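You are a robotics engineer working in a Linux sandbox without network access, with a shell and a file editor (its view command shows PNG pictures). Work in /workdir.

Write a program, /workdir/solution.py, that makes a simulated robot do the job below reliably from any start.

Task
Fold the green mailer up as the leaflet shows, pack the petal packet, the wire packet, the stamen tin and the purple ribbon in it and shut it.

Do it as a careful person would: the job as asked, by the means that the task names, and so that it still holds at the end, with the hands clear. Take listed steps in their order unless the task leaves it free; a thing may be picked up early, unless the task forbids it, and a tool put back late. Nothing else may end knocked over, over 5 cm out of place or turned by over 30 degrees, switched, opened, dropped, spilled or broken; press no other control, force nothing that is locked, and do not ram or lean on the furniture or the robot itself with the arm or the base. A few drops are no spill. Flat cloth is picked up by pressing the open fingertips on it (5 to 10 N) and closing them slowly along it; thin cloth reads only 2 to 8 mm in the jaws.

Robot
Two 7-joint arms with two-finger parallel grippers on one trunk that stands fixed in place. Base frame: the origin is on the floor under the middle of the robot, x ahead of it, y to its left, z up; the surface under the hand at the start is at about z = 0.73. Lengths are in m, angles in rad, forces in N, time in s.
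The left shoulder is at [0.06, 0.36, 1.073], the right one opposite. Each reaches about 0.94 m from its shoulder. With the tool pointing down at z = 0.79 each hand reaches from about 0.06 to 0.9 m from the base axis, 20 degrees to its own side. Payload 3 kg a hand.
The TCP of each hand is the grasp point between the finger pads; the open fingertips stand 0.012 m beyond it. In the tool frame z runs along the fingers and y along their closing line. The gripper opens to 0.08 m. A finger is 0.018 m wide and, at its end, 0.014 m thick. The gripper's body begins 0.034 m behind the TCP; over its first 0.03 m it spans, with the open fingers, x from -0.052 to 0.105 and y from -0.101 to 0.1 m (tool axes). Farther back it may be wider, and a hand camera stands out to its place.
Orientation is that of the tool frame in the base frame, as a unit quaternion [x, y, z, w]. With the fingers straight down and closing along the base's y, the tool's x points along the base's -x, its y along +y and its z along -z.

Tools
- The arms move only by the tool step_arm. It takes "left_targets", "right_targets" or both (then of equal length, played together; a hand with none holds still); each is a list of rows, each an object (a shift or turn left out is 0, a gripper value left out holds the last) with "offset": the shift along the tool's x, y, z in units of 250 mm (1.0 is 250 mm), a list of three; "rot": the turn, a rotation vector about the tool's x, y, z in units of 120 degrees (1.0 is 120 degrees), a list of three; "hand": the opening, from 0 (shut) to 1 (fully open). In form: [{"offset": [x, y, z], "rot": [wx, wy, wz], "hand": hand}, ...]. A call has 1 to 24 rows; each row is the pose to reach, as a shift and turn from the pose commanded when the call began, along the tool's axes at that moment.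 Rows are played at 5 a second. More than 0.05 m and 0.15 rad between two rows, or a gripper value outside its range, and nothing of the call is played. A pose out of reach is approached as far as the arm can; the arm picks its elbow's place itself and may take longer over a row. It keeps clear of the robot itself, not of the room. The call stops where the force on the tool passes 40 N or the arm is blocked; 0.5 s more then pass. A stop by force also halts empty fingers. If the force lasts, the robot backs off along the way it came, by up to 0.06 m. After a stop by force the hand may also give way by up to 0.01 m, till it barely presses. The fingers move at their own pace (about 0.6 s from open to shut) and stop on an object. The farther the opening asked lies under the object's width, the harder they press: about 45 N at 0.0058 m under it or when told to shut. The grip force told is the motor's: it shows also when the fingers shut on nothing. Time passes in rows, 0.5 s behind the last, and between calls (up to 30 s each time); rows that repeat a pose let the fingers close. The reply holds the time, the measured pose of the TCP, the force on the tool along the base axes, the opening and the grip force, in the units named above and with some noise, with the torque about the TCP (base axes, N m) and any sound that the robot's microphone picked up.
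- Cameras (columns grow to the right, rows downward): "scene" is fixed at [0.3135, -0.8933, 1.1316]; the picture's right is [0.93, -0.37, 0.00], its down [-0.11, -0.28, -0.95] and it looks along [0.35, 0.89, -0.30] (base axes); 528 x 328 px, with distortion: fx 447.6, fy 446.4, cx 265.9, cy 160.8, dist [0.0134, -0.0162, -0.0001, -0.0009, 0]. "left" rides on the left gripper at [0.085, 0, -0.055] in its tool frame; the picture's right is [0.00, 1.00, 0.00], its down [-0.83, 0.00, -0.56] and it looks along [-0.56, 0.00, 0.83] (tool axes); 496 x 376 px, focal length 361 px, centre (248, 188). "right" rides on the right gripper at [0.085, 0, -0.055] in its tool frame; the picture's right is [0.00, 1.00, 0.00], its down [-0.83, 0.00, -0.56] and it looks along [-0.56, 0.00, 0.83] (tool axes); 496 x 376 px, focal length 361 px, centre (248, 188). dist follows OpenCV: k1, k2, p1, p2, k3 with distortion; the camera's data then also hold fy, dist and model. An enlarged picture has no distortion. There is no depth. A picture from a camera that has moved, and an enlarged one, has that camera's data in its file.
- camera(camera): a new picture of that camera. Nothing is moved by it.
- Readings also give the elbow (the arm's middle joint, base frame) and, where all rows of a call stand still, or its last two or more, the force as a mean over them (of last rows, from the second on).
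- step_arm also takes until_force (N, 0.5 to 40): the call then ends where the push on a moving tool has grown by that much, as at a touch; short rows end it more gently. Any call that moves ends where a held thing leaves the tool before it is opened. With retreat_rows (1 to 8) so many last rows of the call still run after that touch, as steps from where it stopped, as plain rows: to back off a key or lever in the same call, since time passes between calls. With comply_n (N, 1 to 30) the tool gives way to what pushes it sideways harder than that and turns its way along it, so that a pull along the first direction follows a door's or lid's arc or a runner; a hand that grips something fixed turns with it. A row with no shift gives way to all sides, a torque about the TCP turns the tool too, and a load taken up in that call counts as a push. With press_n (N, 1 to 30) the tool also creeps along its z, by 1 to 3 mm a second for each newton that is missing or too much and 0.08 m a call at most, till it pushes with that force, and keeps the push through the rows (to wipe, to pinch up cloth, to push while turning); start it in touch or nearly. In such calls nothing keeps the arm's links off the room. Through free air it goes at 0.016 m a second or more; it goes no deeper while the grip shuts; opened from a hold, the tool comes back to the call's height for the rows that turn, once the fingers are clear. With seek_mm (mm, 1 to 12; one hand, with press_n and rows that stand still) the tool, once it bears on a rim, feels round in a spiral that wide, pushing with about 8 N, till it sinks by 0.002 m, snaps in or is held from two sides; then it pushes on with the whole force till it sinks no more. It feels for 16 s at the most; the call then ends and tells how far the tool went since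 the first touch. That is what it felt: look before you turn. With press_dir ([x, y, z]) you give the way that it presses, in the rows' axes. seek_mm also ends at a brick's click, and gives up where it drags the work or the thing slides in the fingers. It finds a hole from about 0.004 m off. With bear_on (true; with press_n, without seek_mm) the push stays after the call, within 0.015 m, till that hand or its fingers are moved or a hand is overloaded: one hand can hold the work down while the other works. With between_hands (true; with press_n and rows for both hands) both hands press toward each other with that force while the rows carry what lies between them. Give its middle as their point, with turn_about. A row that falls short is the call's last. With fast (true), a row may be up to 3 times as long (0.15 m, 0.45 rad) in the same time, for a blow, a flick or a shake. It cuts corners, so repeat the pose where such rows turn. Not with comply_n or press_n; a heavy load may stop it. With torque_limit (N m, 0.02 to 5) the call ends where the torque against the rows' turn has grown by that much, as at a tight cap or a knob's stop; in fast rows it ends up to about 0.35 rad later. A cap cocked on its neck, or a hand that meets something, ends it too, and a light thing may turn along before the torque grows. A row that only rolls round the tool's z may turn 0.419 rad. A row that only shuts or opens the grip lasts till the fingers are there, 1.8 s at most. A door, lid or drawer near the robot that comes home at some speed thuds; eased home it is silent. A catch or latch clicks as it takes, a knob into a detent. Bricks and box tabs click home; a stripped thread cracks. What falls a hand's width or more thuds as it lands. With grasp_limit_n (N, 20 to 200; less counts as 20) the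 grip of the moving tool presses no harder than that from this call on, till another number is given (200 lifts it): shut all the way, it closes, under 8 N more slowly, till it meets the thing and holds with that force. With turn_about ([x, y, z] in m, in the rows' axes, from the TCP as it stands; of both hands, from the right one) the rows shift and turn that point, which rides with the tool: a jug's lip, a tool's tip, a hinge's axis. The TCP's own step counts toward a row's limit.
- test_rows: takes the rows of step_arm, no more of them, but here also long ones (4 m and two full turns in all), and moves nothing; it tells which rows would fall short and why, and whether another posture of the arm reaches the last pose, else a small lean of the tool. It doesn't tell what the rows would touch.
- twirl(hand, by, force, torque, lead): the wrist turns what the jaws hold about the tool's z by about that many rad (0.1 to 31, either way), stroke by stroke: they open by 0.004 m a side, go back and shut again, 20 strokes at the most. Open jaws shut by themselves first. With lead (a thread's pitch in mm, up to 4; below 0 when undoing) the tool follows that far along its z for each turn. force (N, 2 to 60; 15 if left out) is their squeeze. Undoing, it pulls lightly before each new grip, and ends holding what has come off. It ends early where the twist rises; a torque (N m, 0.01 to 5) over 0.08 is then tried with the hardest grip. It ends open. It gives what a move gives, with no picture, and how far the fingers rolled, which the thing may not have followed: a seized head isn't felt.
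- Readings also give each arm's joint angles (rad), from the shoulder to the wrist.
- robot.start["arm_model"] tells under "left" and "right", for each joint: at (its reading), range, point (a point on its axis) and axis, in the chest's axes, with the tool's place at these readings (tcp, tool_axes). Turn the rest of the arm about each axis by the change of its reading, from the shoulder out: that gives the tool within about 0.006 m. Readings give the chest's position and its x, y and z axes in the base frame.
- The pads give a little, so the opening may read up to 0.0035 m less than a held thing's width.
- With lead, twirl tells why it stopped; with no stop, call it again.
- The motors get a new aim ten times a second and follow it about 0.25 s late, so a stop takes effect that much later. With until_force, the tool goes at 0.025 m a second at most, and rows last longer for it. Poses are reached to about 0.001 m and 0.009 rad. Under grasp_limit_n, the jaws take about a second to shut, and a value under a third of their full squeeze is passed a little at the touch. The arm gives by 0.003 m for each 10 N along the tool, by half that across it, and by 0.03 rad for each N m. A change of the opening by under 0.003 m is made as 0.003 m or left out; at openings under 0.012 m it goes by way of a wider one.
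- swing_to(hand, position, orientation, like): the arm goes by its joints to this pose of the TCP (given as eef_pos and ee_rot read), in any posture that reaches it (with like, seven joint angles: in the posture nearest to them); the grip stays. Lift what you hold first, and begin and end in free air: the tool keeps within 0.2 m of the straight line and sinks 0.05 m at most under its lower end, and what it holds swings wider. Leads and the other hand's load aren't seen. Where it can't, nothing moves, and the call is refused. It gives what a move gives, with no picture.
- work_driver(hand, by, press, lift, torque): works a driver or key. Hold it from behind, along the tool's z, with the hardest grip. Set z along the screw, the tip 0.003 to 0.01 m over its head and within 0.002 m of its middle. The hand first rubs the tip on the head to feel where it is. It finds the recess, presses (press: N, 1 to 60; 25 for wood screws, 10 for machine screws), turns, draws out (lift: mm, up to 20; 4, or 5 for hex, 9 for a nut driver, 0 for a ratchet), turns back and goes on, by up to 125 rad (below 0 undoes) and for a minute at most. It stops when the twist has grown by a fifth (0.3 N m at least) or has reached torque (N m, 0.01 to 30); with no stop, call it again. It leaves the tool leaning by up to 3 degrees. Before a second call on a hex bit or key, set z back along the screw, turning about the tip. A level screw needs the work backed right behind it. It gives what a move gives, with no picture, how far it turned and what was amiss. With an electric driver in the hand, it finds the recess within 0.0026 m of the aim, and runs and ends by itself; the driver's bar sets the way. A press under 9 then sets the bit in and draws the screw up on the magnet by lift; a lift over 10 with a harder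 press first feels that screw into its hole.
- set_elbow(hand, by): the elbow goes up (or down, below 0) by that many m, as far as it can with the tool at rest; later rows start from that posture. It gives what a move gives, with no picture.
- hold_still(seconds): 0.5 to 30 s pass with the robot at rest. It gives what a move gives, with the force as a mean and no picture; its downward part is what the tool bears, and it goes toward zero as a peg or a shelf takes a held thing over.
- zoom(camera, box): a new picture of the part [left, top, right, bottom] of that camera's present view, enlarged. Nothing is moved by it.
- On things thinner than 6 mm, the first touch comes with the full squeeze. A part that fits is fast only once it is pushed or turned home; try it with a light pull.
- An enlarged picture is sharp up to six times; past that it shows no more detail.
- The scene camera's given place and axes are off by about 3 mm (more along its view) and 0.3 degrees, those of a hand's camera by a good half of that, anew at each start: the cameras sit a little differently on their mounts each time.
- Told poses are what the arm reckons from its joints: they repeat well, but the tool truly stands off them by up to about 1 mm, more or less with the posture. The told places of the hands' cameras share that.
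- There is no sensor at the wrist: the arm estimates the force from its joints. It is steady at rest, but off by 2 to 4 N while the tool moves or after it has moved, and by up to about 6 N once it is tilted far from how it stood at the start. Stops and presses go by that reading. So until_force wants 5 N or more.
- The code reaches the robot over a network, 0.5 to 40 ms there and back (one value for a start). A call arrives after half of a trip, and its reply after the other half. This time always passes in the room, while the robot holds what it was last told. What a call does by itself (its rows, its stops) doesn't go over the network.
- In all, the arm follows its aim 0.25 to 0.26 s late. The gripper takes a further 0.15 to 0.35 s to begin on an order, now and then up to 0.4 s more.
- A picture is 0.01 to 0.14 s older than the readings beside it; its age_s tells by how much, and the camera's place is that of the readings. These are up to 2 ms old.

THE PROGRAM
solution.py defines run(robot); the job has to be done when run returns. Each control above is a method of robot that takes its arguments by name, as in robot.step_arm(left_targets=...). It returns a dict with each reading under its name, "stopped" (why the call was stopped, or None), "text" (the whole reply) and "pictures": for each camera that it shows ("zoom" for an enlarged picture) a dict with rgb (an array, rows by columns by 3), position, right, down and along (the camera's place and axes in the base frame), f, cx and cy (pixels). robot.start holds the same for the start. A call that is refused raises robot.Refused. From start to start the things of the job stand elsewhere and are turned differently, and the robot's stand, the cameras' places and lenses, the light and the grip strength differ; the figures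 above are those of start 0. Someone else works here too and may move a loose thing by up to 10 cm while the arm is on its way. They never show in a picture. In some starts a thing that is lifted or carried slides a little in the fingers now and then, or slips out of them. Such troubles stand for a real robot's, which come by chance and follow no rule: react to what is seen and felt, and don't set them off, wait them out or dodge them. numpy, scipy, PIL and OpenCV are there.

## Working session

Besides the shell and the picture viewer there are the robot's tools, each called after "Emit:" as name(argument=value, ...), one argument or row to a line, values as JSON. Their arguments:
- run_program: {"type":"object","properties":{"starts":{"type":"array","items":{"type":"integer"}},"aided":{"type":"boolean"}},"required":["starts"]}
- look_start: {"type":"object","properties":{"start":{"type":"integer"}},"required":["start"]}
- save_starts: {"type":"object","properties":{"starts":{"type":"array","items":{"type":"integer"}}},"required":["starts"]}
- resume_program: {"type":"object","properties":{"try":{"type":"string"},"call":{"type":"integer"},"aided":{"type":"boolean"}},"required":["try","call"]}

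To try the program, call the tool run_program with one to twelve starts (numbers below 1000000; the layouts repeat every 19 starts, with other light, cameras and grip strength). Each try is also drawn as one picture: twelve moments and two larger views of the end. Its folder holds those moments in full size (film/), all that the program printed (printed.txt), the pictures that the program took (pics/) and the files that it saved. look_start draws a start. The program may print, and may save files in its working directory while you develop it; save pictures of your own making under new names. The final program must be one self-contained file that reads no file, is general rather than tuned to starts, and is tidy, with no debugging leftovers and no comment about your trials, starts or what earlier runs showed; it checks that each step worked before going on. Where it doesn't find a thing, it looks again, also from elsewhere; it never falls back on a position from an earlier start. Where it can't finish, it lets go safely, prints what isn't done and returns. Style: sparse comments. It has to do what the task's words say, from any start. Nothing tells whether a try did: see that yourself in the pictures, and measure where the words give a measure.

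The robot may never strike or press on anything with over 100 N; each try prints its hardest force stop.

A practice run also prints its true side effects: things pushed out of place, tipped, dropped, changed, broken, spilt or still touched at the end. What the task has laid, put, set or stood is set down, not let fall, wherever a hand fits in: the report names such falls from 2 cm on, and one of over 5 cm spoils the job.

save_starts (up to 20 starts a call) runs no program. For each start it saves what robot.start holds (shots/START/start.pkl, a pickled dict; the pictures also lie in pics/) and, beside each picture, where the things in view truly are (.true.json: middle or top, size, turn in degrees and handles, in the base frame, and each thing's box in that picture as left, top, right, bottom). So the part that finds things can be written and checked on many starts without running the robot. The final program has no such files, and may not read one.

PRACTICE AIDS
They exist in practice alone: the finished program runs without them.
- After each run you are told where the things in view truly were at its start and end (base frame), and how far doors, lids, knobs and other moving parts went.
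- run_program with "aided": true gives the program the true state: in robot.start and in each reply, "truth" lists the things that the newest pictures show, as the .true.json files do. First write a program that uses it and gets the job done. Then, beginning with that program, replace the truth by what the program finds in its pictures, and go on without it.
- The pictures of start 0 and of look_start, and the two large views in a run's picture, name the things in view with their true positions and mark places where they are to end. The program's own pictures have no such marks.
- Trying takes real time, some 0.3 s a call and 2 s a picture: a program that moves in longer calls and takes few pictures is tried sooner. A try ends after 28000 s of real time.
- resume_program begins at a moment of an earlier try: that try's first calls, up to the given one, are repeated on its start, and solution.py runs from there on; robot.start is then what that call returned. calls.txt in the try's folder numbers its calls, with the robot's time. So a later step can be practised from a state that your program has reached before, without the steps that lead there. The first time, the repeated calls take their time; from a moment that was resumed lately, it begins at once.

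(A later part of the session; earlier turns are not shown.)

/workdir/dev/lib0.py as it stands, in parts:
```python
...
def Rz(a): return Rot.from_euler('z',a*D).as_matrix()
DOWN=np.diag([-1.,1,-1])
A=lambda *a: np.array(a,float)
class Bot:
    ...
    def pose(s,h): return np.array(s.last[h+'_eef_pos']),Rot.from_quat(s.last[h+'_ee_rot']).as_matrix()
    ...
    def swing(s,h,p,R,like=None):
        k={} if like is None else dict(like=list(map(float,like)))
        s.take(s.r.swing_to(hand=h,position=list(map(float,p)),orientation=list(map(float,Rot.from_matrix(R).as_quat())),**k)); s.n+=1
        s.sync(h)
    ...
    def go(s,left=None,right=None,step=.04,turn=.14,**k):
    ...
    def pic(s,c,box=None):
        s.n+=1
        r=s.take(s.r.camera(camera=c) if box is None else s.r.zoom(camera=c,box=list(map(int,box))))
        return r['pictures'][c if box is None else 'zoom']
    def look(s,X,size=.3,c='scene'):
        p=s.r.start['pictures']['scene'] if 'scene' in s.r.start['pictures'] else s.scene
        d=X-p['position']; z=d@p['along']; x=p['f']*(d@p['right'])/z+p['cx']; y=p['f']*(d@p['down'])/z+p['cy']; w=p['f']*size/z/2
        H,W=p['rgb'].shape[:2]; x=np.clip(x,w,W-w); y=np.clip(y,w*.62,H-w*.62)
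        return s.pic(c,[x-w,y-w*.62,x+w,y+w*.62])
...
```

Emit:
run_program(
  starts=[0],
  aided=true,
)

```text
start 0: the program ran to its end; ended at 334 s after 42 calls; force stops 0; side effects: parcel left front ear is still touched; parcel left side is still touched; picture: runs/020_start0/film.png
truly, at the start (base frame, m): green mailer middle [0.522, -0.161, 0.731], turned -87.0 degrees; petal packet middle [0.67, 0.237, 0.745], turned 120.0 degrees; green mailer inside top [0.526, -0.161, 0.733], turned -87.0 degrees; wire packet middle [0.743, 0.28, 0.744], turned 120.0 degrees; stamen tin middle [0.741, 0.117, 0.745], turned 30.0 degrees; purple ribbon middle [0.814, 0.16, 0.745], turned -150.0 degrees; green mailer right back ear middle [0.613, -0.273, 0.731], turned to 0.0 degrees (shut 90.0, open 0.0); green mailer right lid wing middle [0.698, -0.257, 0.731], turned to 0.0 degrees (shut 90.0, open 0.0); green mailer back wall middle [0.608, -0.156, 0.731], turned to -0.0 degrees (shut 90.0, open 0.0); green mailer right outer wall middle [0.529, -0.286, 0.731], turned to -0.0 degrees (shut 90.0, open 0.0); green mailer lid middle [0.691, -0.151, 0.731], turned to -0.0 degrees (shut 90.0, open 0.0); green mailer right wall top middle [0.531, -0.318, 0.731], turned to 0.0 degrees (shut 90.0, open 0.0); green mailer right inner wall middle [0.533, -0.35, 0.731], turned to 0.0 degrees (shut 90.0, open 0.0); green mailer tuck flap middle [0.771, -0.146, 0.731], turned to -0.0 degrees (shut 90.0, open 0.0); green mailer right front ear middle [0.445, -0.283, 0.731], turned to -0.0 degrees (shut 90.0, open 0.0); green mailer left lid wing middle [0.686, -0.045, 0.731], turned to 0.0 degrees (shut 90.0, open 0.0)
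truly, at the end (base frame, m): green mailer middle [0.523, -0.162, 0.731], turned -87.0 degrees; petal packet middle [0.67, 0.237, 0.745], turned 120.0 degrees; green mailer inside top [0.527, -0.162, 0.733], turned -87.0 degrees; wire packet middle [0.743, 0.28, 0.744], turned 120.0 degrees; stamen tin middle [0.741, 0.117, 0.745], turned 30.0 degrees; purple ribbon middle [0.814, 0.16, 0.745], turned -150.0 degrees; green mailer right front ear middle [0.444, -0.262, 0.756], turned to 83.4 degrees (shut 90.0, open 0.0); green mailer left front ear middle [0.432, -0.05, 0.731], turned to -0.1 degrees (shut 90.0, open 0.0); green mailer left wall top middle [0.514, -0.005, 0.731], turned to 0.2 degrees (shut 90.0, open 0.0); green mailer left inner wall middle [0.512, 0.027, 0.732], turned to -0.0 degrees (shut 90.0, open 0.0); green mailer right outer wall middle [0.53, -0.287, 0.732], turned to 0.0 degrees (shut 90.0, open 0.0); green mailer right wall top middle [0.532, -0.319, 0.732], turned to -0.0 degrees (shut 90.0, open 0.0); green mailer right inner wall middle [0.534, -0.351, 0.732], turned to -0.0 degrees (shut 90.0, open 0.0); green mailer left back ear middle [0.6, -0.04, 0.732], turned to 0.5 degrees (shut 90.0, open 0.0); green mailer front wall middle [0.438, -0.167, 0.732], turned to 0.0 degrees (shut 90.0, open 0.0); green mailer right back ear middle [0.614, -0.274, 0.732], turned to -0.0 degrees (shut 90.0, open 0.0)
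truly, parts that move: green mailer right back ear turns from 90 (shut) to 0 (open) degrees: 0 at the start, 0 to 0 on the way, -0 at the end; green mailer right lid wing turns from 90 (shut) to 0 (open) degrees: 0 at the start, 0 to 0 on the way, 0 at the end; green mailer back wall turns from 90 (shut) to 0 (open) degrees: -0 at the start, -0 to -0 on the way, -0 at the end; green mailer right outer wall turns from 90 (shut) to 0 (open) degrees: -0 at the start, -0 to -0 on the way, 0 at the end; green mailer lid turns from 90 (shut) to 0 (open) degrees: -0 at the start, -0 to -0 on the way, -0 at the end; green mailer right wall top turns from 90 (shut) to 0 (open) degrees: 0 at the start, 0 to 0 on the way, -0 at the end; green mailer right inner wall turns from 90 (shut) to 0 (open) degrees: 0 at the start, 0 to 0 on the way, -0 at the end; green mailer tuck flap turns from 90 (shut) to 0 (open) degrees: -0 at the start, -0 to -0 on the way, -0 at the end
[5] hold t=7.2 | l [0.4696, -0.0333, 0.7452] F[-2.8, 5.2, 18.0] w0.0799 | r [0.4459, -0.3256, 0.8502] F[0.0, -0.1, 1.2] w0.0799
49.9
rest 20.4
100 0 at 100.4 [-0.3, -0.8, 0.4] rest 49.4 49.4
100 5 at 101.0 [1.1, -1.0, 0.0] rest 57.6 57.6
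100 10 at 101.8 [0.7, -0.5, 0.6] rest 59.2 59.2
100 15 at 101.2 [1.0, -0.6, 0.8] rest 59.2 59.2
100 30 at 102.0 [1.0, 0.4, 0.8] rest 59.6 59.6
100 60 at 101.4 [1.3, -0.5, -0.6] rest 59.6 59.6
100 120 at 101.7 [1.3, -1.1, 1.9] rest 59.6 59.6
140 0 at 141.6 [-0.5, -1.6, 0.6] rest 71.6 71.6
140 30 at 140.8 [0.7, -0.4, 0.5] rest 83.4 83.4
```

```bash
cd /workdir
cat > dev/e9.py <<'E'
def run(robot):
    b=Bot(robot); s=robot.start['pictures']['scene']
    az=np.degrees(np.arctan2(s['along'][1],s['along'][0]))
    X=s['position']+Rz(az)@A(.75,0,0); X[2]=s['position'][2]-.08
    P={}
    b.swing('left',A(.45,.45,1.0),DOWN)
    for k,yaw,g in(('x',az-90,0),('y',az,1),('y0',az,0)):
        b.swing('right',X,Rz(yaw)@DOWN); b.go(right=[(X,Rz(yaw)@DOWN,g)]*3)
        P[k]=(b.look(X+A(0,0,.1),.45),b.look(X+A(0,0,.02),.15),b.pose('right'))
    pickle.dump(P,open('p.pkl','wb'))
E
dev/mk dev/lib0.py dev/e9.py
cat > /tmp/top.py <<'E'
import pickle,numpy as np,cv2,json
ims=[]
for s in range(19):
    d=pickle.load(open(f'shots/{s}/start.pkl','rb')); p=d['pictures']['scene']
    S=380
    U,V=np.meshgrid(np.arange(1.1,0.1,-1/S),np.arange(.55,-.55,-1/S),indexing='ij')
    X=np.stack([U,V,0*U+.731],-1); q=X-p['position']; z=q@p['along']
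    x=(p['f']*(q@p['right'])/z+p['cx']-.5).astype('f4'); y=(p['f']*(q@p['down'])/z+p['cy']-.5).astype('f4')
    w=cv2.remap(p['rgb'],x,y,cv2.INTER_LINEAR)[...,::-1].copy()
    for yy in(.36,-.36): cv2.circle(w,(int((.55-yy)*S),int((1.1-.06)*S)),30,(0,0,255),1)
    cv2.putText(w,str(s),(5,20),0,.7,(0,255,255),2); ims.append(w)
ims.append(0*w)
cv2.imwrite('/tmp/s.png',np.vstack([np.hstack(ims[i*5:i*5+5]) for i in range(4)]))
E
python3 /tmp/top.py
```

```text
(no output)
```

View /tmp/s.png

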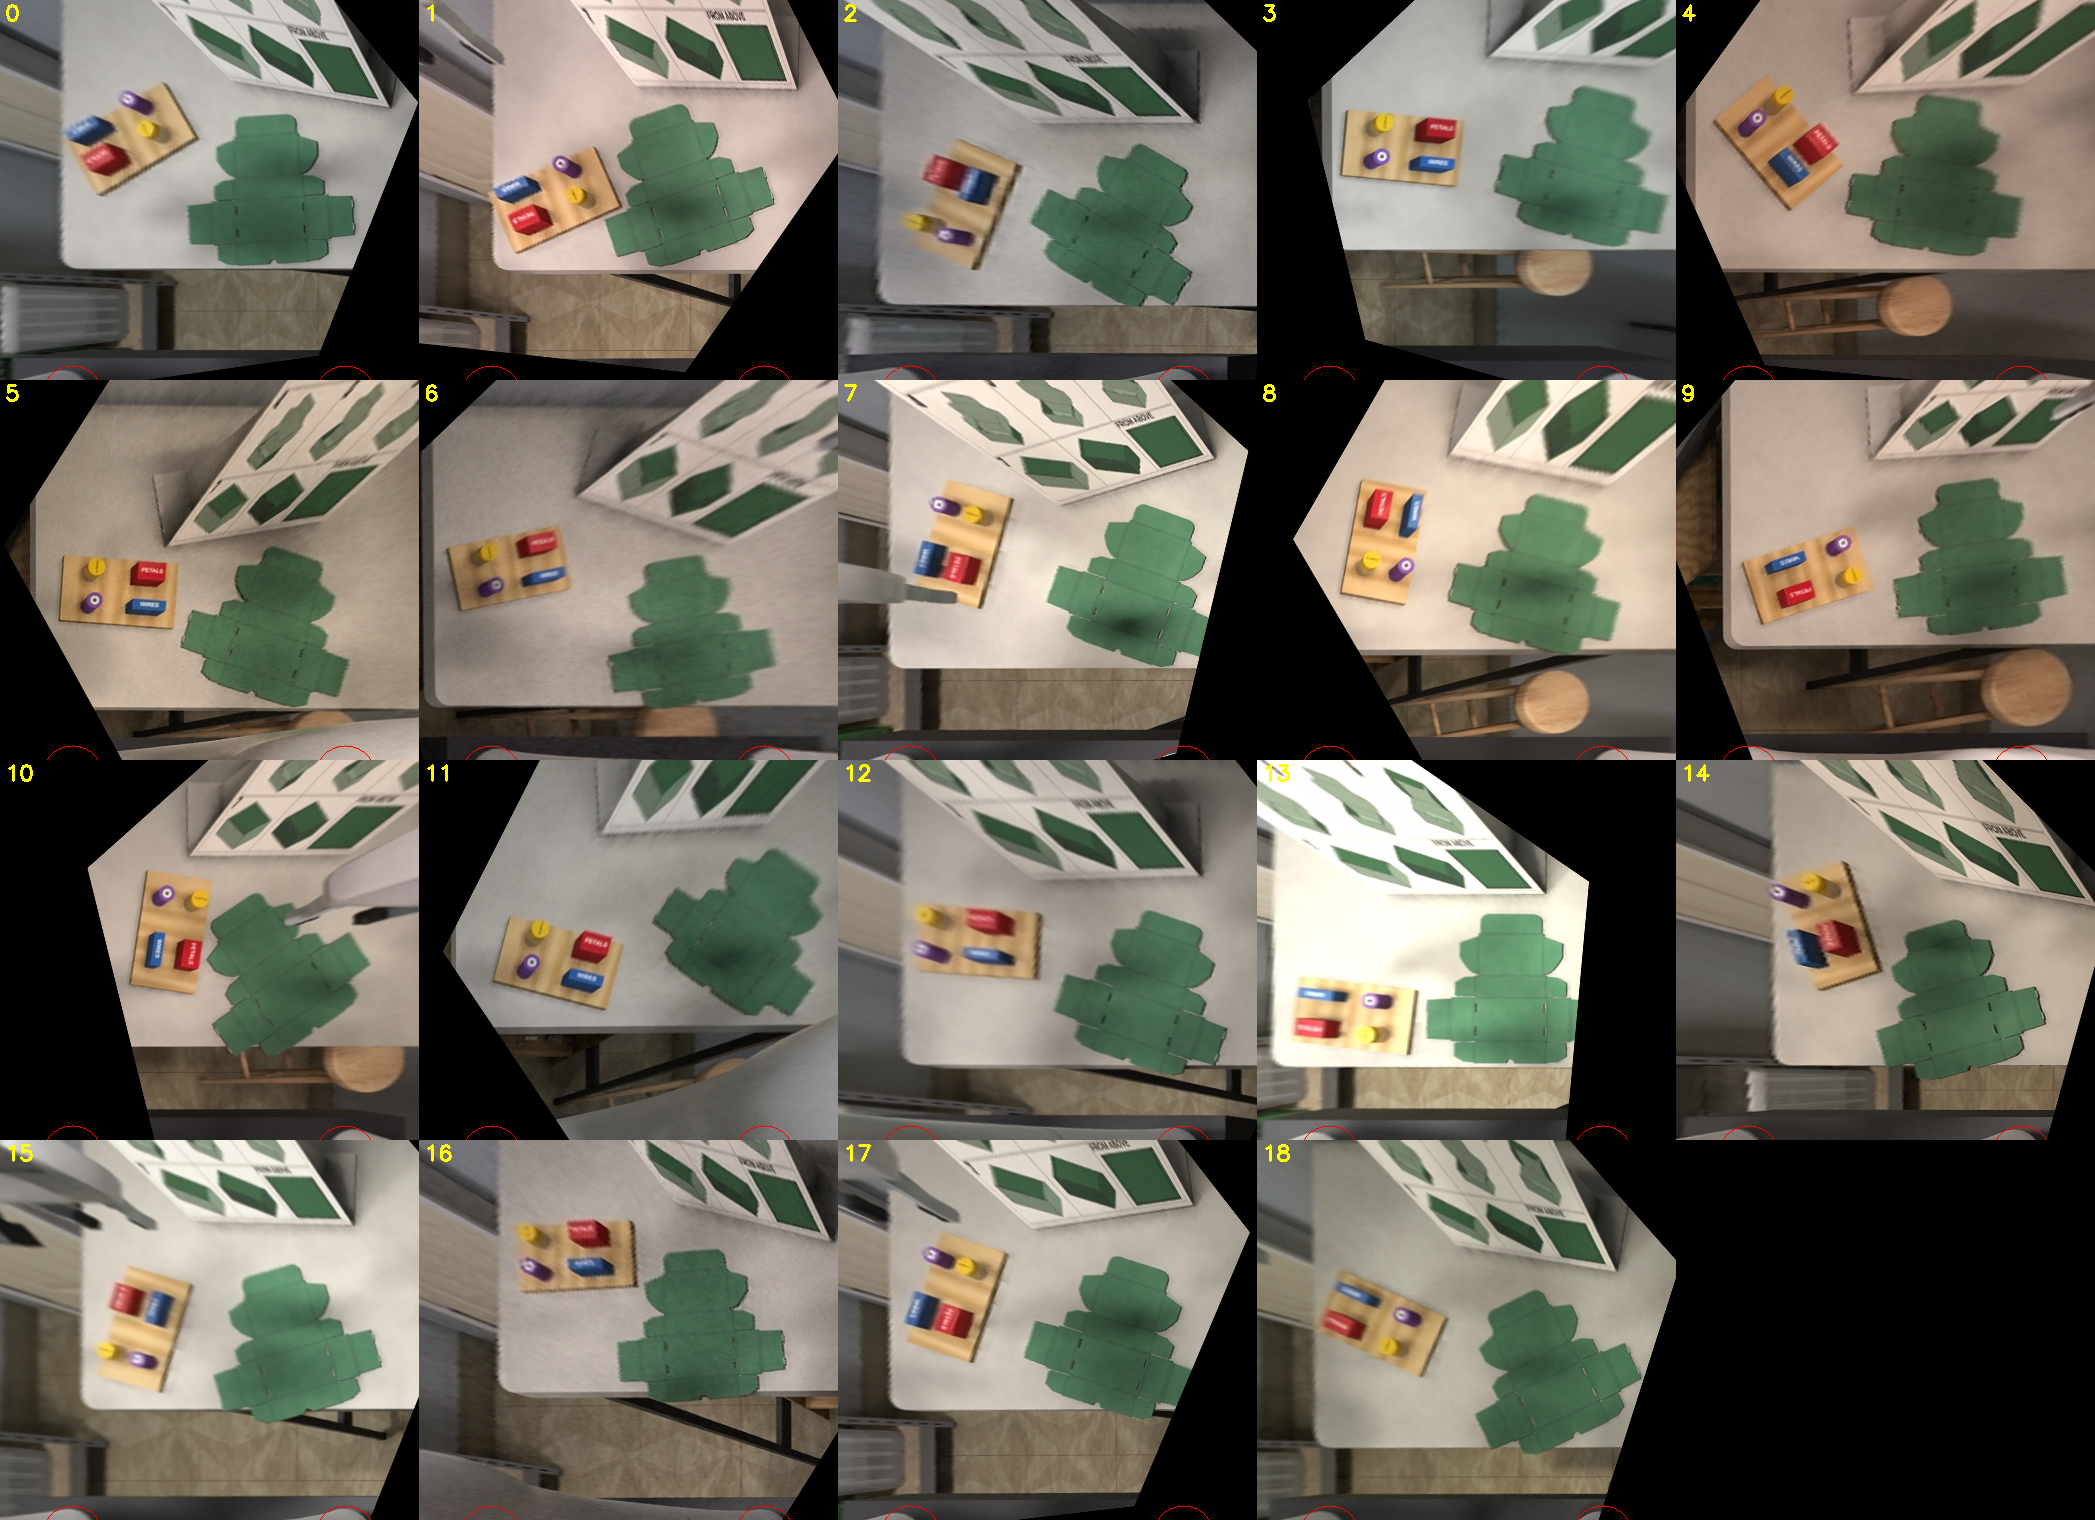

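Emit:
run_program(
  starts=[0],
)

```text
start 0: the program ran to its end; ended at 10 s after 13 calls; force stops 0; side effects: none; picture: runs/021_start0/film.png
truly, at the start (base frame, m): green mailer middle [0.522, -0.161, 0.731], turned -87.0 degrees; petal packet middle [0.67, 0.237, 0.745], turned 120.0 degrees; green mailer inside top [0.526, -0.161, 0.733], turned -87.0 degrees; wire packet middle [0.743, 0.28, 0.744], turned 120.0 degrees; stamen tin middle [0.741, 0.117, 0.745], turned 30.0 degrees; purple ribbon middle [0.814, 0.16, 0.745], turned -150.0 degrees; green mailer right back ear middle [0.613, -0.273, 0.731], turned to 0.0 degrees (shut 90.0, open 0.0); green mailer right lid wing middle [0.698, -0.257, 0.731], turned to 0.0 degrees (shut 90.0, open 0.0); green mailer back wall middle [0.608, -0.156, 0.731], turned to -0.0 degrees (shut 90.0, open 0.0); green mailer right outer wall middle [0.529, -0.286, 0.731], turned to -0.0 degrees (shut 90.0, open 0.0); green mailer lid middle [0.691, -0.151, 0.731], turned to -0.0 degrees (shut 90.0, open 0.0); green mailer right wall top middle [0.531, -0.318, 0.731], turned to 0.0 degrees (shut 90.0, open 0.0); green mailer right inner wall middle [0.533, -0.35, 0.731], turned to 0.0 degrees (shut 90.0, open 0.0); green mailer tuck flap middle [0.771, -0.146, 0.731], turned to -0.0 degrees (shut 90.0, open 0.0); green mailer right front ear middle [0.445, -0.283, 0.731], turned to -0.0 degrees (shut 90.0, open 0.0); green mailer left lid wing middle [0.686, -0.045, 0.731], turned to 0.0 degrees (shut 90.0, open 0.0)
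truly, at the end (base frame, m): green mailer middle [0.522, -0.161, 0.731], turned -87.0 degrees; petal packet middle [0.67, 0.237, 0.745], turned 120.0 degrees; green mailer inside top [0.526, -0.161, 0.733], turned -87.0 degrees; wire packet middle [0.743, 0.28, 0.744], turned 120.0 degrees; stamen tin middle [0.741, 0.117, 0.745], turned 30.0 degrees; purple ribbon middle [0.814, 0.16, 0.745], turned -150.0 degrees; green mailer back wall middle [0.608, -0.156, 0.731], turned to -0.0 degrees (shut 90.0, open 0.0); green mailer right back ear middle [0.613, -0.273, 0.731], turned to 0.0 degrees (shut 90.0, open 0.0); green mailer right outer wall middle [0.529, -0.286, 0.731], turned to -0.0 degrees (shut 90.0, open 0.0); green mailer lid middle [0.691, -0.151, 0.731], turned to -0.0 degrees (shut 90.0, open 0.0); green mailer right lid wing middle [0.698, -0.257, 0.731], turned to 0.0 degrees (shut 90.0, open 0.0); green mailer right wall top middle [0.531, -0.318, 0.731], turned to 0.0 degrees (shut 90.0, open 0.0); green mailer front wall middle [0.437, -0.166, 0.731], turned to 0.0 degrees (shut 90.0, open 0.0); green mailer left back ear middle [0.599, -0.039, 0.731], turned to 0.0 degrees (shut 90.0, open 0.0); green mailer right inner wall middle [0.533, -0.35, 0.731], turned to 0.0 degrees (shut 90.0, open 0.0); green mailer right front ear middle [0.445, -0.283, 0.731], turned to -0.0 degrees (shut 90.0, open 0.0)
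truly, parts that move: green mailer right back ear turns from 90 (shut) to 0 (open) degrees: 0 at the start, 0 to 0 on the way, 0 at the end; green mailer right lid wing turns from 90 (shut) to 0 (open) degrees: 0 at the start, 0 to 0 on the way, 0 at the end; green mailer back wall turns from 90 (shut) to 0 (open) degrees: -0 at the start, -0 to -0 on the way, -0 at the end; green mailer right outer wall turns from 90 (shut) to 0 (open) degrees: -0 at the start, -0 to -0 on the way, -0 at the end; green mailer lid turns from 90 (shut) to 0 (open) degrees: -0 at the start, -0 to -0 on the way, -0 at the end; green mailer right wall top turns from 90 (shut) to 0 (open) degrees: 0 at the start, 0 to 0 on the way, 0 at the end; green mailer right inner wall turns from 90 (shut) to 0 (open) degrees: 0 at the start, 0 to 0 on the way, 0 at the end; green mailer tuck flap turns from 90 (shut) to 0 (open) degrees: -0 at the start, -0 to -0 on the way, -0 at the end
```

```bash
cd /workdir; ls; ls dev runs; cat dev/lib0.py; cat dev/e8.py; cat dev/mk dev/sheet
```

```text
__pycache__
dev
pics
runs
shots
solution.py
start0
dev:
e1.py
e2.py
e3.py
e4.py
e5.py
e6.py
e7.py
e8.py
e9.py
lib0.py
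mk
ortho.png
sheet

runs:
002_start1
003_start1
004_start13
005_start13
006_start13
007_start13
008_start13
009_start13
010_start13
011_start13
012_start13
013_start13
014_start13
015_start13
016_start0
017_start0
018_start0
019_start0
020_start0
021_start0
import numpy as np, cv2, pickle, json
from scipy.spatial.transform import Rotation as Rot, Slerp
D=np.pi/180
def Rx(a): return Rot.from_euler('x',a*D).as_matrix()
def Ry(a): return Rot.from_euler('y',a*D).as_matrix()
def Rz(a): return Rot.from_euler('z',a*D).as_matrix()
DOWN=np.diag([-1.,1,-1])
A=lambda *a: np.array(a,float)
class Bot:
    def __init__(s,robot):
        s.r=robot; s.last=robot.start; s.cmd={}; s.grip={}; s.T={}; s.n=0
        for h in('left','right'): s.sync(h); s.grip[h]=min(1,s.last[h+'_gripper_width']/.08)
        s.take(robot.start)
    def take(s,r):
        if 'left_eef_pos' in r: s.last=r
        for t in r.get('truth') or []: s.T[t['name'].replace('green mailer ','')]=t
        return r
    def pose(s,h): return np.array(s.last[h+'_eef_pos']),Rot.from_quat(s.last[h+'_ee_rot']).as_matrix()
    def sync(s,h): s.cmd[h]=s.pose(h)
    def swing(s,h,p,R,like=None):
        k={} if like is None else dict(like=list(map(float,like)))
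        s.take(s.r.swing_to(hand=h,position=list(map(float,p)),orientation=list(map(float,Rot.from_matrix(R).as_quat())),**k)); s.n+=1
        s.sync(h)
    def rows(s,h,way,step,turn):
        p,R=s.cmd[h]; g=s.grip[h]; out=[]
        for w in way:
            p1,R1=w[0],w[1]; g=w[2] if len(w)>2 else g
            rv=Rot.from_matrix(R.T@R1).as_rotvec()
            n=max(1,int(np.ceil(max(np.linalg.norm(p1-p)/step,np.linalg.norm(rv)/turn)-1e-6)))
            for i in range(1,n+1): out.append((p+(p1-p)*i/n,R@Rot.from_rotvec(rv*i/n).as_matrix(),g))
            p,R=p1,R1
        return out
    def go(s,left=None,right=None,step=.04,turn=.14,**k):
        plan={h:s.rows(h,w,step,turn) for h,w in(('left',left),('right',right)) if w is not None}
        n=max(map(len,plan.values()))
        for h in plan: plan[h]+=[plan[h][-1]]*(n-len(plan[h]))
        i=0
        while i<n:
            m=min(24,n-i); a={}
            for h in plan:
                p0,R0=s.cmd[h]; rr=[]
                for p,R,g in plan[h][i:i+m]:
                    rv=Rot.from_matrix(R0.T@R).as_rotvec()
                    if np.linalg.norm(rv)>2.6: break
                    rr.append(dict(offset=list(map(float,R0.T@(p-p0)/.25)),rot=list(map(float,rv/(120*D))),hand=float(g)))
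                m=len(rr); a[h+'_targets']=rr
            a={h:v[:m] for h,v in a.items()}
            r=s.take(s.r.step_arm(**a,**k)); s.n+=1
            for h in plan:
                s.cmd[h]=plan[h][i+m-1][:2]; s.grip[h]=plan[h][i+m-1][2]
                if r['stopped'] or 'press_n' in k or 'comply_n' in k: s.sync(h)
            if r['stopped']:
                print('STOP',r['stopped'][:110])
                if 'now the measured' in r['stopped']: s.sync('left'); s.sync('right')
                return r
            i+=m
        return r
    def pic(s,c,box=None):
        s.n+=1
        r=s.take(s.r.camera(camera=c) if box is None else s.r.zoom(camera=c,box=list(map(int,box))))
        return r['pictures'][c if box is None else 'zoom']
    def look(s,X,size=.3,c='scene'):
        p=s.r.start['pictures']['scene'] if 'scene' in s.r.start['pictures'] else s.scene
        d=X-p['position']; z=d@p['along']; x=p['f']*(d@p['right'])/z+p['cx']; y=p['f']*(d@p['down'])/z+p['cy']; w=p['f']*size/z/2
        H,W=p['rgb'].shape[:2]; x=np.clip(x,w,W-w); y=np.clip(y,w*.62,H-w*.62)
        return s.pic(c,[x-w,y-w*.62,x+w,y+w*.62])
    def say(s,tag,h=None):
        r=s.last
        o='[%d] %s t=%.1f'%(s.n,tag,r['time_s'])
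        for h in([h] if h else('left','right')):
            o+=' | %s %s F%s w%.4f'%(h[0],np.round(r[h+'_eef_pos'],4).tolist(),r[h+'_contact_force'],r[h+'_gripper_width'])
        print(o)
    def ang(s):
        m=s.T['green mailer']
        print('     ',m['centre'],m['yaw'],m['tilt'],{''.join(w[0] for w in n.split()):t['now'] for n,t in s.T.items() if 'now' in t and abs(t['now'])>.5})
def run(robot):
    b=Bot(robot); b.pic('scene')
    M=Rz(3.3); C=A(.522,-.161,.73)
    W=lambda u,v,z: C+M@A(u,v,z)
    RL=M@Rz(-90)@DOWN
    b.swing('right',W(-.085,-.16,.12),M@DOWN)
    b.swing('left',W(-.045,.13,.12),RL)
    b.go(left=[(W(-.045,.13,.02),RL,1)]); b.go(left=[(W(-.045,.13,.009),RL,1)],step=.002); b.say('hold')
    hinge,L,u,z0,pre=-.0925,.0525,-.082,.0005,.003
    e=A(0,.013,.012)
    def P(v,z,lean): R=M@Rx(-lean)@DOWN; return (W(u,v,z)-R@e,R,0)
    def Q(a,r,lean,o=.0015): return P(hinge-r*np.cos(a*D)-o*np.sin(a*D),.0015-o*np.cos(a*D)+r*np.sin(a*D),lean)
    now=lambda: b.T['right front ear']['now']
    b.go(right=[P(hinge-L-.01,.03,3)]);b.go(right=[P(hinge-L-.008,.004,3)]); b.go(right=[P(hinge-L-.006,z0,3)],step=.002)
    b.go(right=[P(hinge-L+pre,z0,3)],step=.002)
    b.go(right=[Q(a,L-pre,3,.001) for a in(2,5,9,14,20,27,34,42,50)]); print(now())
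    b.go(right=[Q(50,.07,3),Q(0,.07,-10,-.003)]); print('rest',now())
    if now()<10: return
    b.go(right=[Q(15,.048,-10)])
    for top,dw in((100,0),(100,5),(100,10),(100,15),(100,30),(100,60),(100,120),(140,0),(140,30)):
        a0=now()
        b.go(right=[Q(x,.044,-10 if x<100 else -10+(x-100)*.2,.0015 if x<150 else .0015+(x-150)*.00005) for x in np.linspace(a0-12,top,10)]); a=now()
        for k in range(0,dw,30): b.take(robot.hold_still(seconds=min(30,dw-k)))
        f=b.last['right_contact_force']
        b.go(right=[Q(x,.046,-10) for x in np.linspace(top,max(15,a0-12),8)]); r=now(); pass
        print(top,dw,'at',a,f,'rest',r,now())
    b.pic('scene')
#!/bin/bash
cd /workdir; cat "$@" > solution.py; python3 -m py_compile solution.py
#!/usr/bin/env python3
# sheet [run] [glob] [cols] [width] [first] [last]
import sys,glob,cv2,numpy as np,os
a=sys.argv[1:]+['']*6
run=sorted(glob.glob('/workdir/runs/%s*'%a[0].strip('.')))[-1]
fs=sorted(glob.glob(run+'/pics/*%s.png'%(a[1] or 'zoom')))
fs=[f for f in fs if int(a[4] or 0)<=int(os.path.basename(f).split('_')[0])<=int(a[5] or 9999)]
n=int(a[2] or 3); w=int(a[3] or 480); ims=[]
for f in fs:
    i=cv2.imread(f); h=int(w*i.shape[0]/i.shape[1]); i=cv2.resize(i,(w,h),interpolation=cv2.INTER_AREA)
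    cv2.putText(i,os.path.basename(f)[:-4],(4,14),0,.5,(0,255,255),1); ims.append(i)
H=max(i.shape[0] for i in ims); ims=[np.pad(i,((0,H-i.shape[0]),(0,0),(0,0))) for i in ims]
while len(ims)%n: ims.append(0*ims[0])
cv2.imwrite('/tmp/s.png',np.vstack([np.hstack(ims[i:i+n]) for i in range(0,len(ims),n)])); print(run,len(fs))
```

View /workdir/start0/pics/000_scene.png

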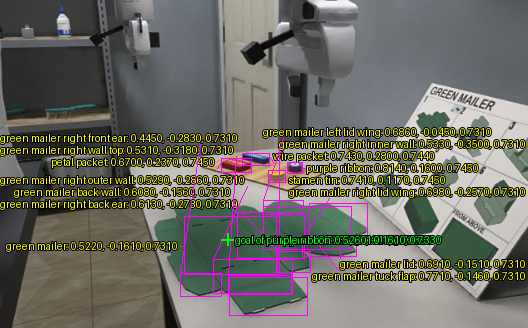

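View /workdir/dev/ortho.png

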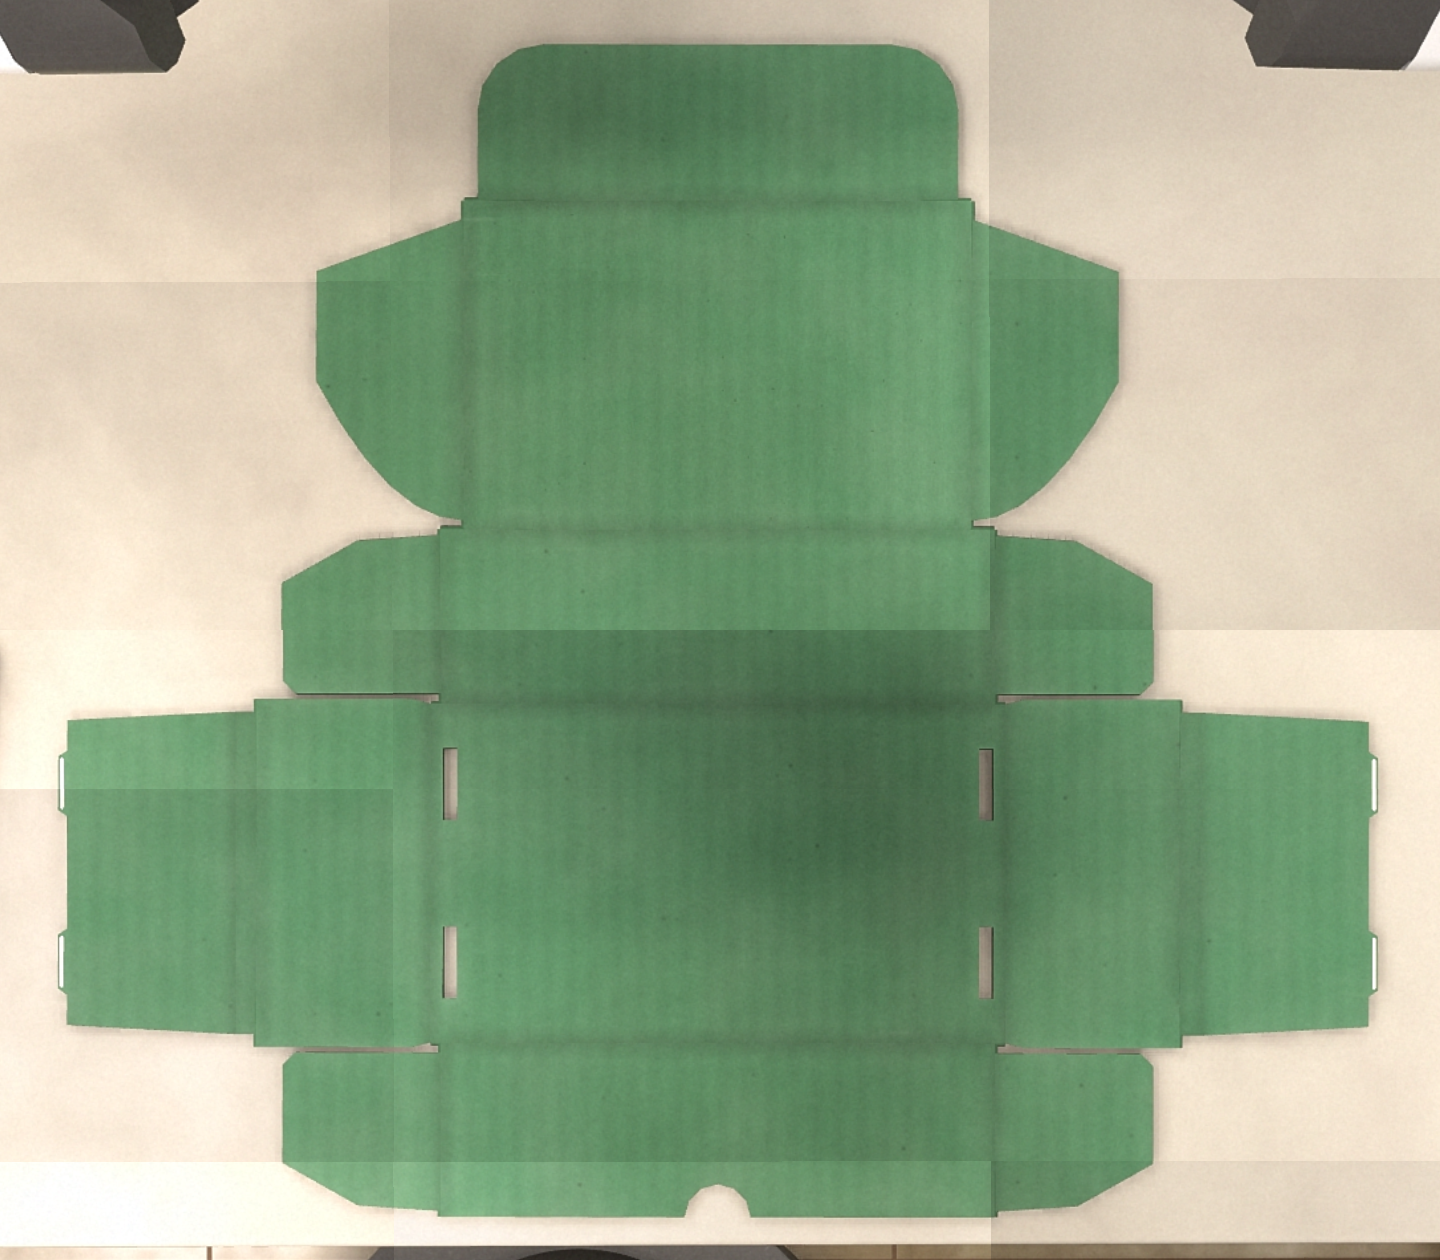

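```bash
cd /workdir; cat dev/e9.py; python3 -c "
import pickle,numpy as np,cv2
d=pickle.load(open('runs/021_start0/p.pkl','rb'))
ims=[]
for k,(w,z,(p,R)) in d.items():
    print(k,p,R.round(2).tolist(),w['rgb'].shape,z['rgb'].shape,w['f'],z['f'])
    row=[]
    for pic,S,lo,hi in((w,3,(-130,-260),(130,30)),(z,8,(-50,-70),(50,25))):
        # plane through the tool axis facing camera
        ax=R[:,0] if k=='x' else R[:,1]
        a=np.arange(lo[0],hi[0],1/S); b=np.arange(lo[1],hi[1],1/S)
        Aa,Bb=np.meshgrid(a,b)
        X=p+Aa[...,None]*ax/1000+Bb[...,None]*R[:,2]/1000
        dd=X-pic['position']; zz=dd@pic['along']
        mx=pic['f']*(dd@pic['right'])/zz+pic['cx']-.5; my=pic['f']*(dd@pic['down'])/zz+pic['cy']-.5
        im=cv2.remap(pic['rgb'][...,::-1].copy(),mx.astype('f4'),my.astype('f4'),cv2.INTER_CUBIC)
        st=20 if S==3 else 10
        for t in range(-260,260,st):
            if lo[0]<=t<hi[0]: x=int((t-lo[0])*S); cv2.line(im,(x,0),(x,im.shape[0]),(0,255,255) if t else (0,0,255),1); cv2.putText(im,str(t),(x+1,12),0,.35,(0,0,255),1)
            if lo[1]<=t<hi[1]: y=int((t-lo[1])*S); cv2.line(im,(0,y),(im.shape[1],y),(0,255,255) if t else (0,0,255),1); cv2.putText(im,str(t),(1,y-2),0,.35,(0,0,255),1)
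        row.append(im)
    H=max(i.shape[0] for i in row)
    cv2.imwrite('/tmp/h_%s.png'%k,np.hstack([np.pad(i,((0,H-i.shape[0]),(0,0),(0,0))) for i in row]))
"
```

```text
def run(robot):
    b=Bot(robot); s=robot.start['pictures']['scene']
    az=np.degrees(np.arctan2(s['along'][1],s['along'][0]))
    X=s['position']+Rz(az)@A(.75,0,0); X[2]=s['position'][2]-.08
    P={}
    b.swing('left',A(.45,.45,1.0),DOWN)
    for k,yaw,g in(('x',az-90,0),('y',az,1),('y0',az,0)):
        b.swing('right',X,Rz(yaw)@DOWN); b.go(right=[(X,Rz(yaw)@DOWN,g)]*3)
        P[k]=(b.look(X+A(0,0,.1),.45),b.look(X+A(0,0,.02),.15),b.pose('right'))
    pickle.dump(P,open('p.pkl','wb'))
x [ 0.589  -0.1959  1.0515] [[-0.93, 0.36, 0.0], [0.36, 0.93, 0.0], [0.0, 0.0, -1.0]] (328, 528, 3) (328, 528, 3) 830.3 2576.1
y [ 0.5886 -0.1962  1.0517] [[-0.37, -0.93, 0.01], [-0.93, 0.37, -0.0], [0.0, -0.01, -1.0]] (328, 528, 3) (328, 528, 3) 830.3 2576.1
y0 [ 0.5889 -0.1955  1.0511] [[-0.36, -0.93, -0.01], [-0.93, 0.36, 0.0], [0.0, 0.01, -1.0]] (328, 528, 3) (328, 528, 3) 830.3 2576.1
```

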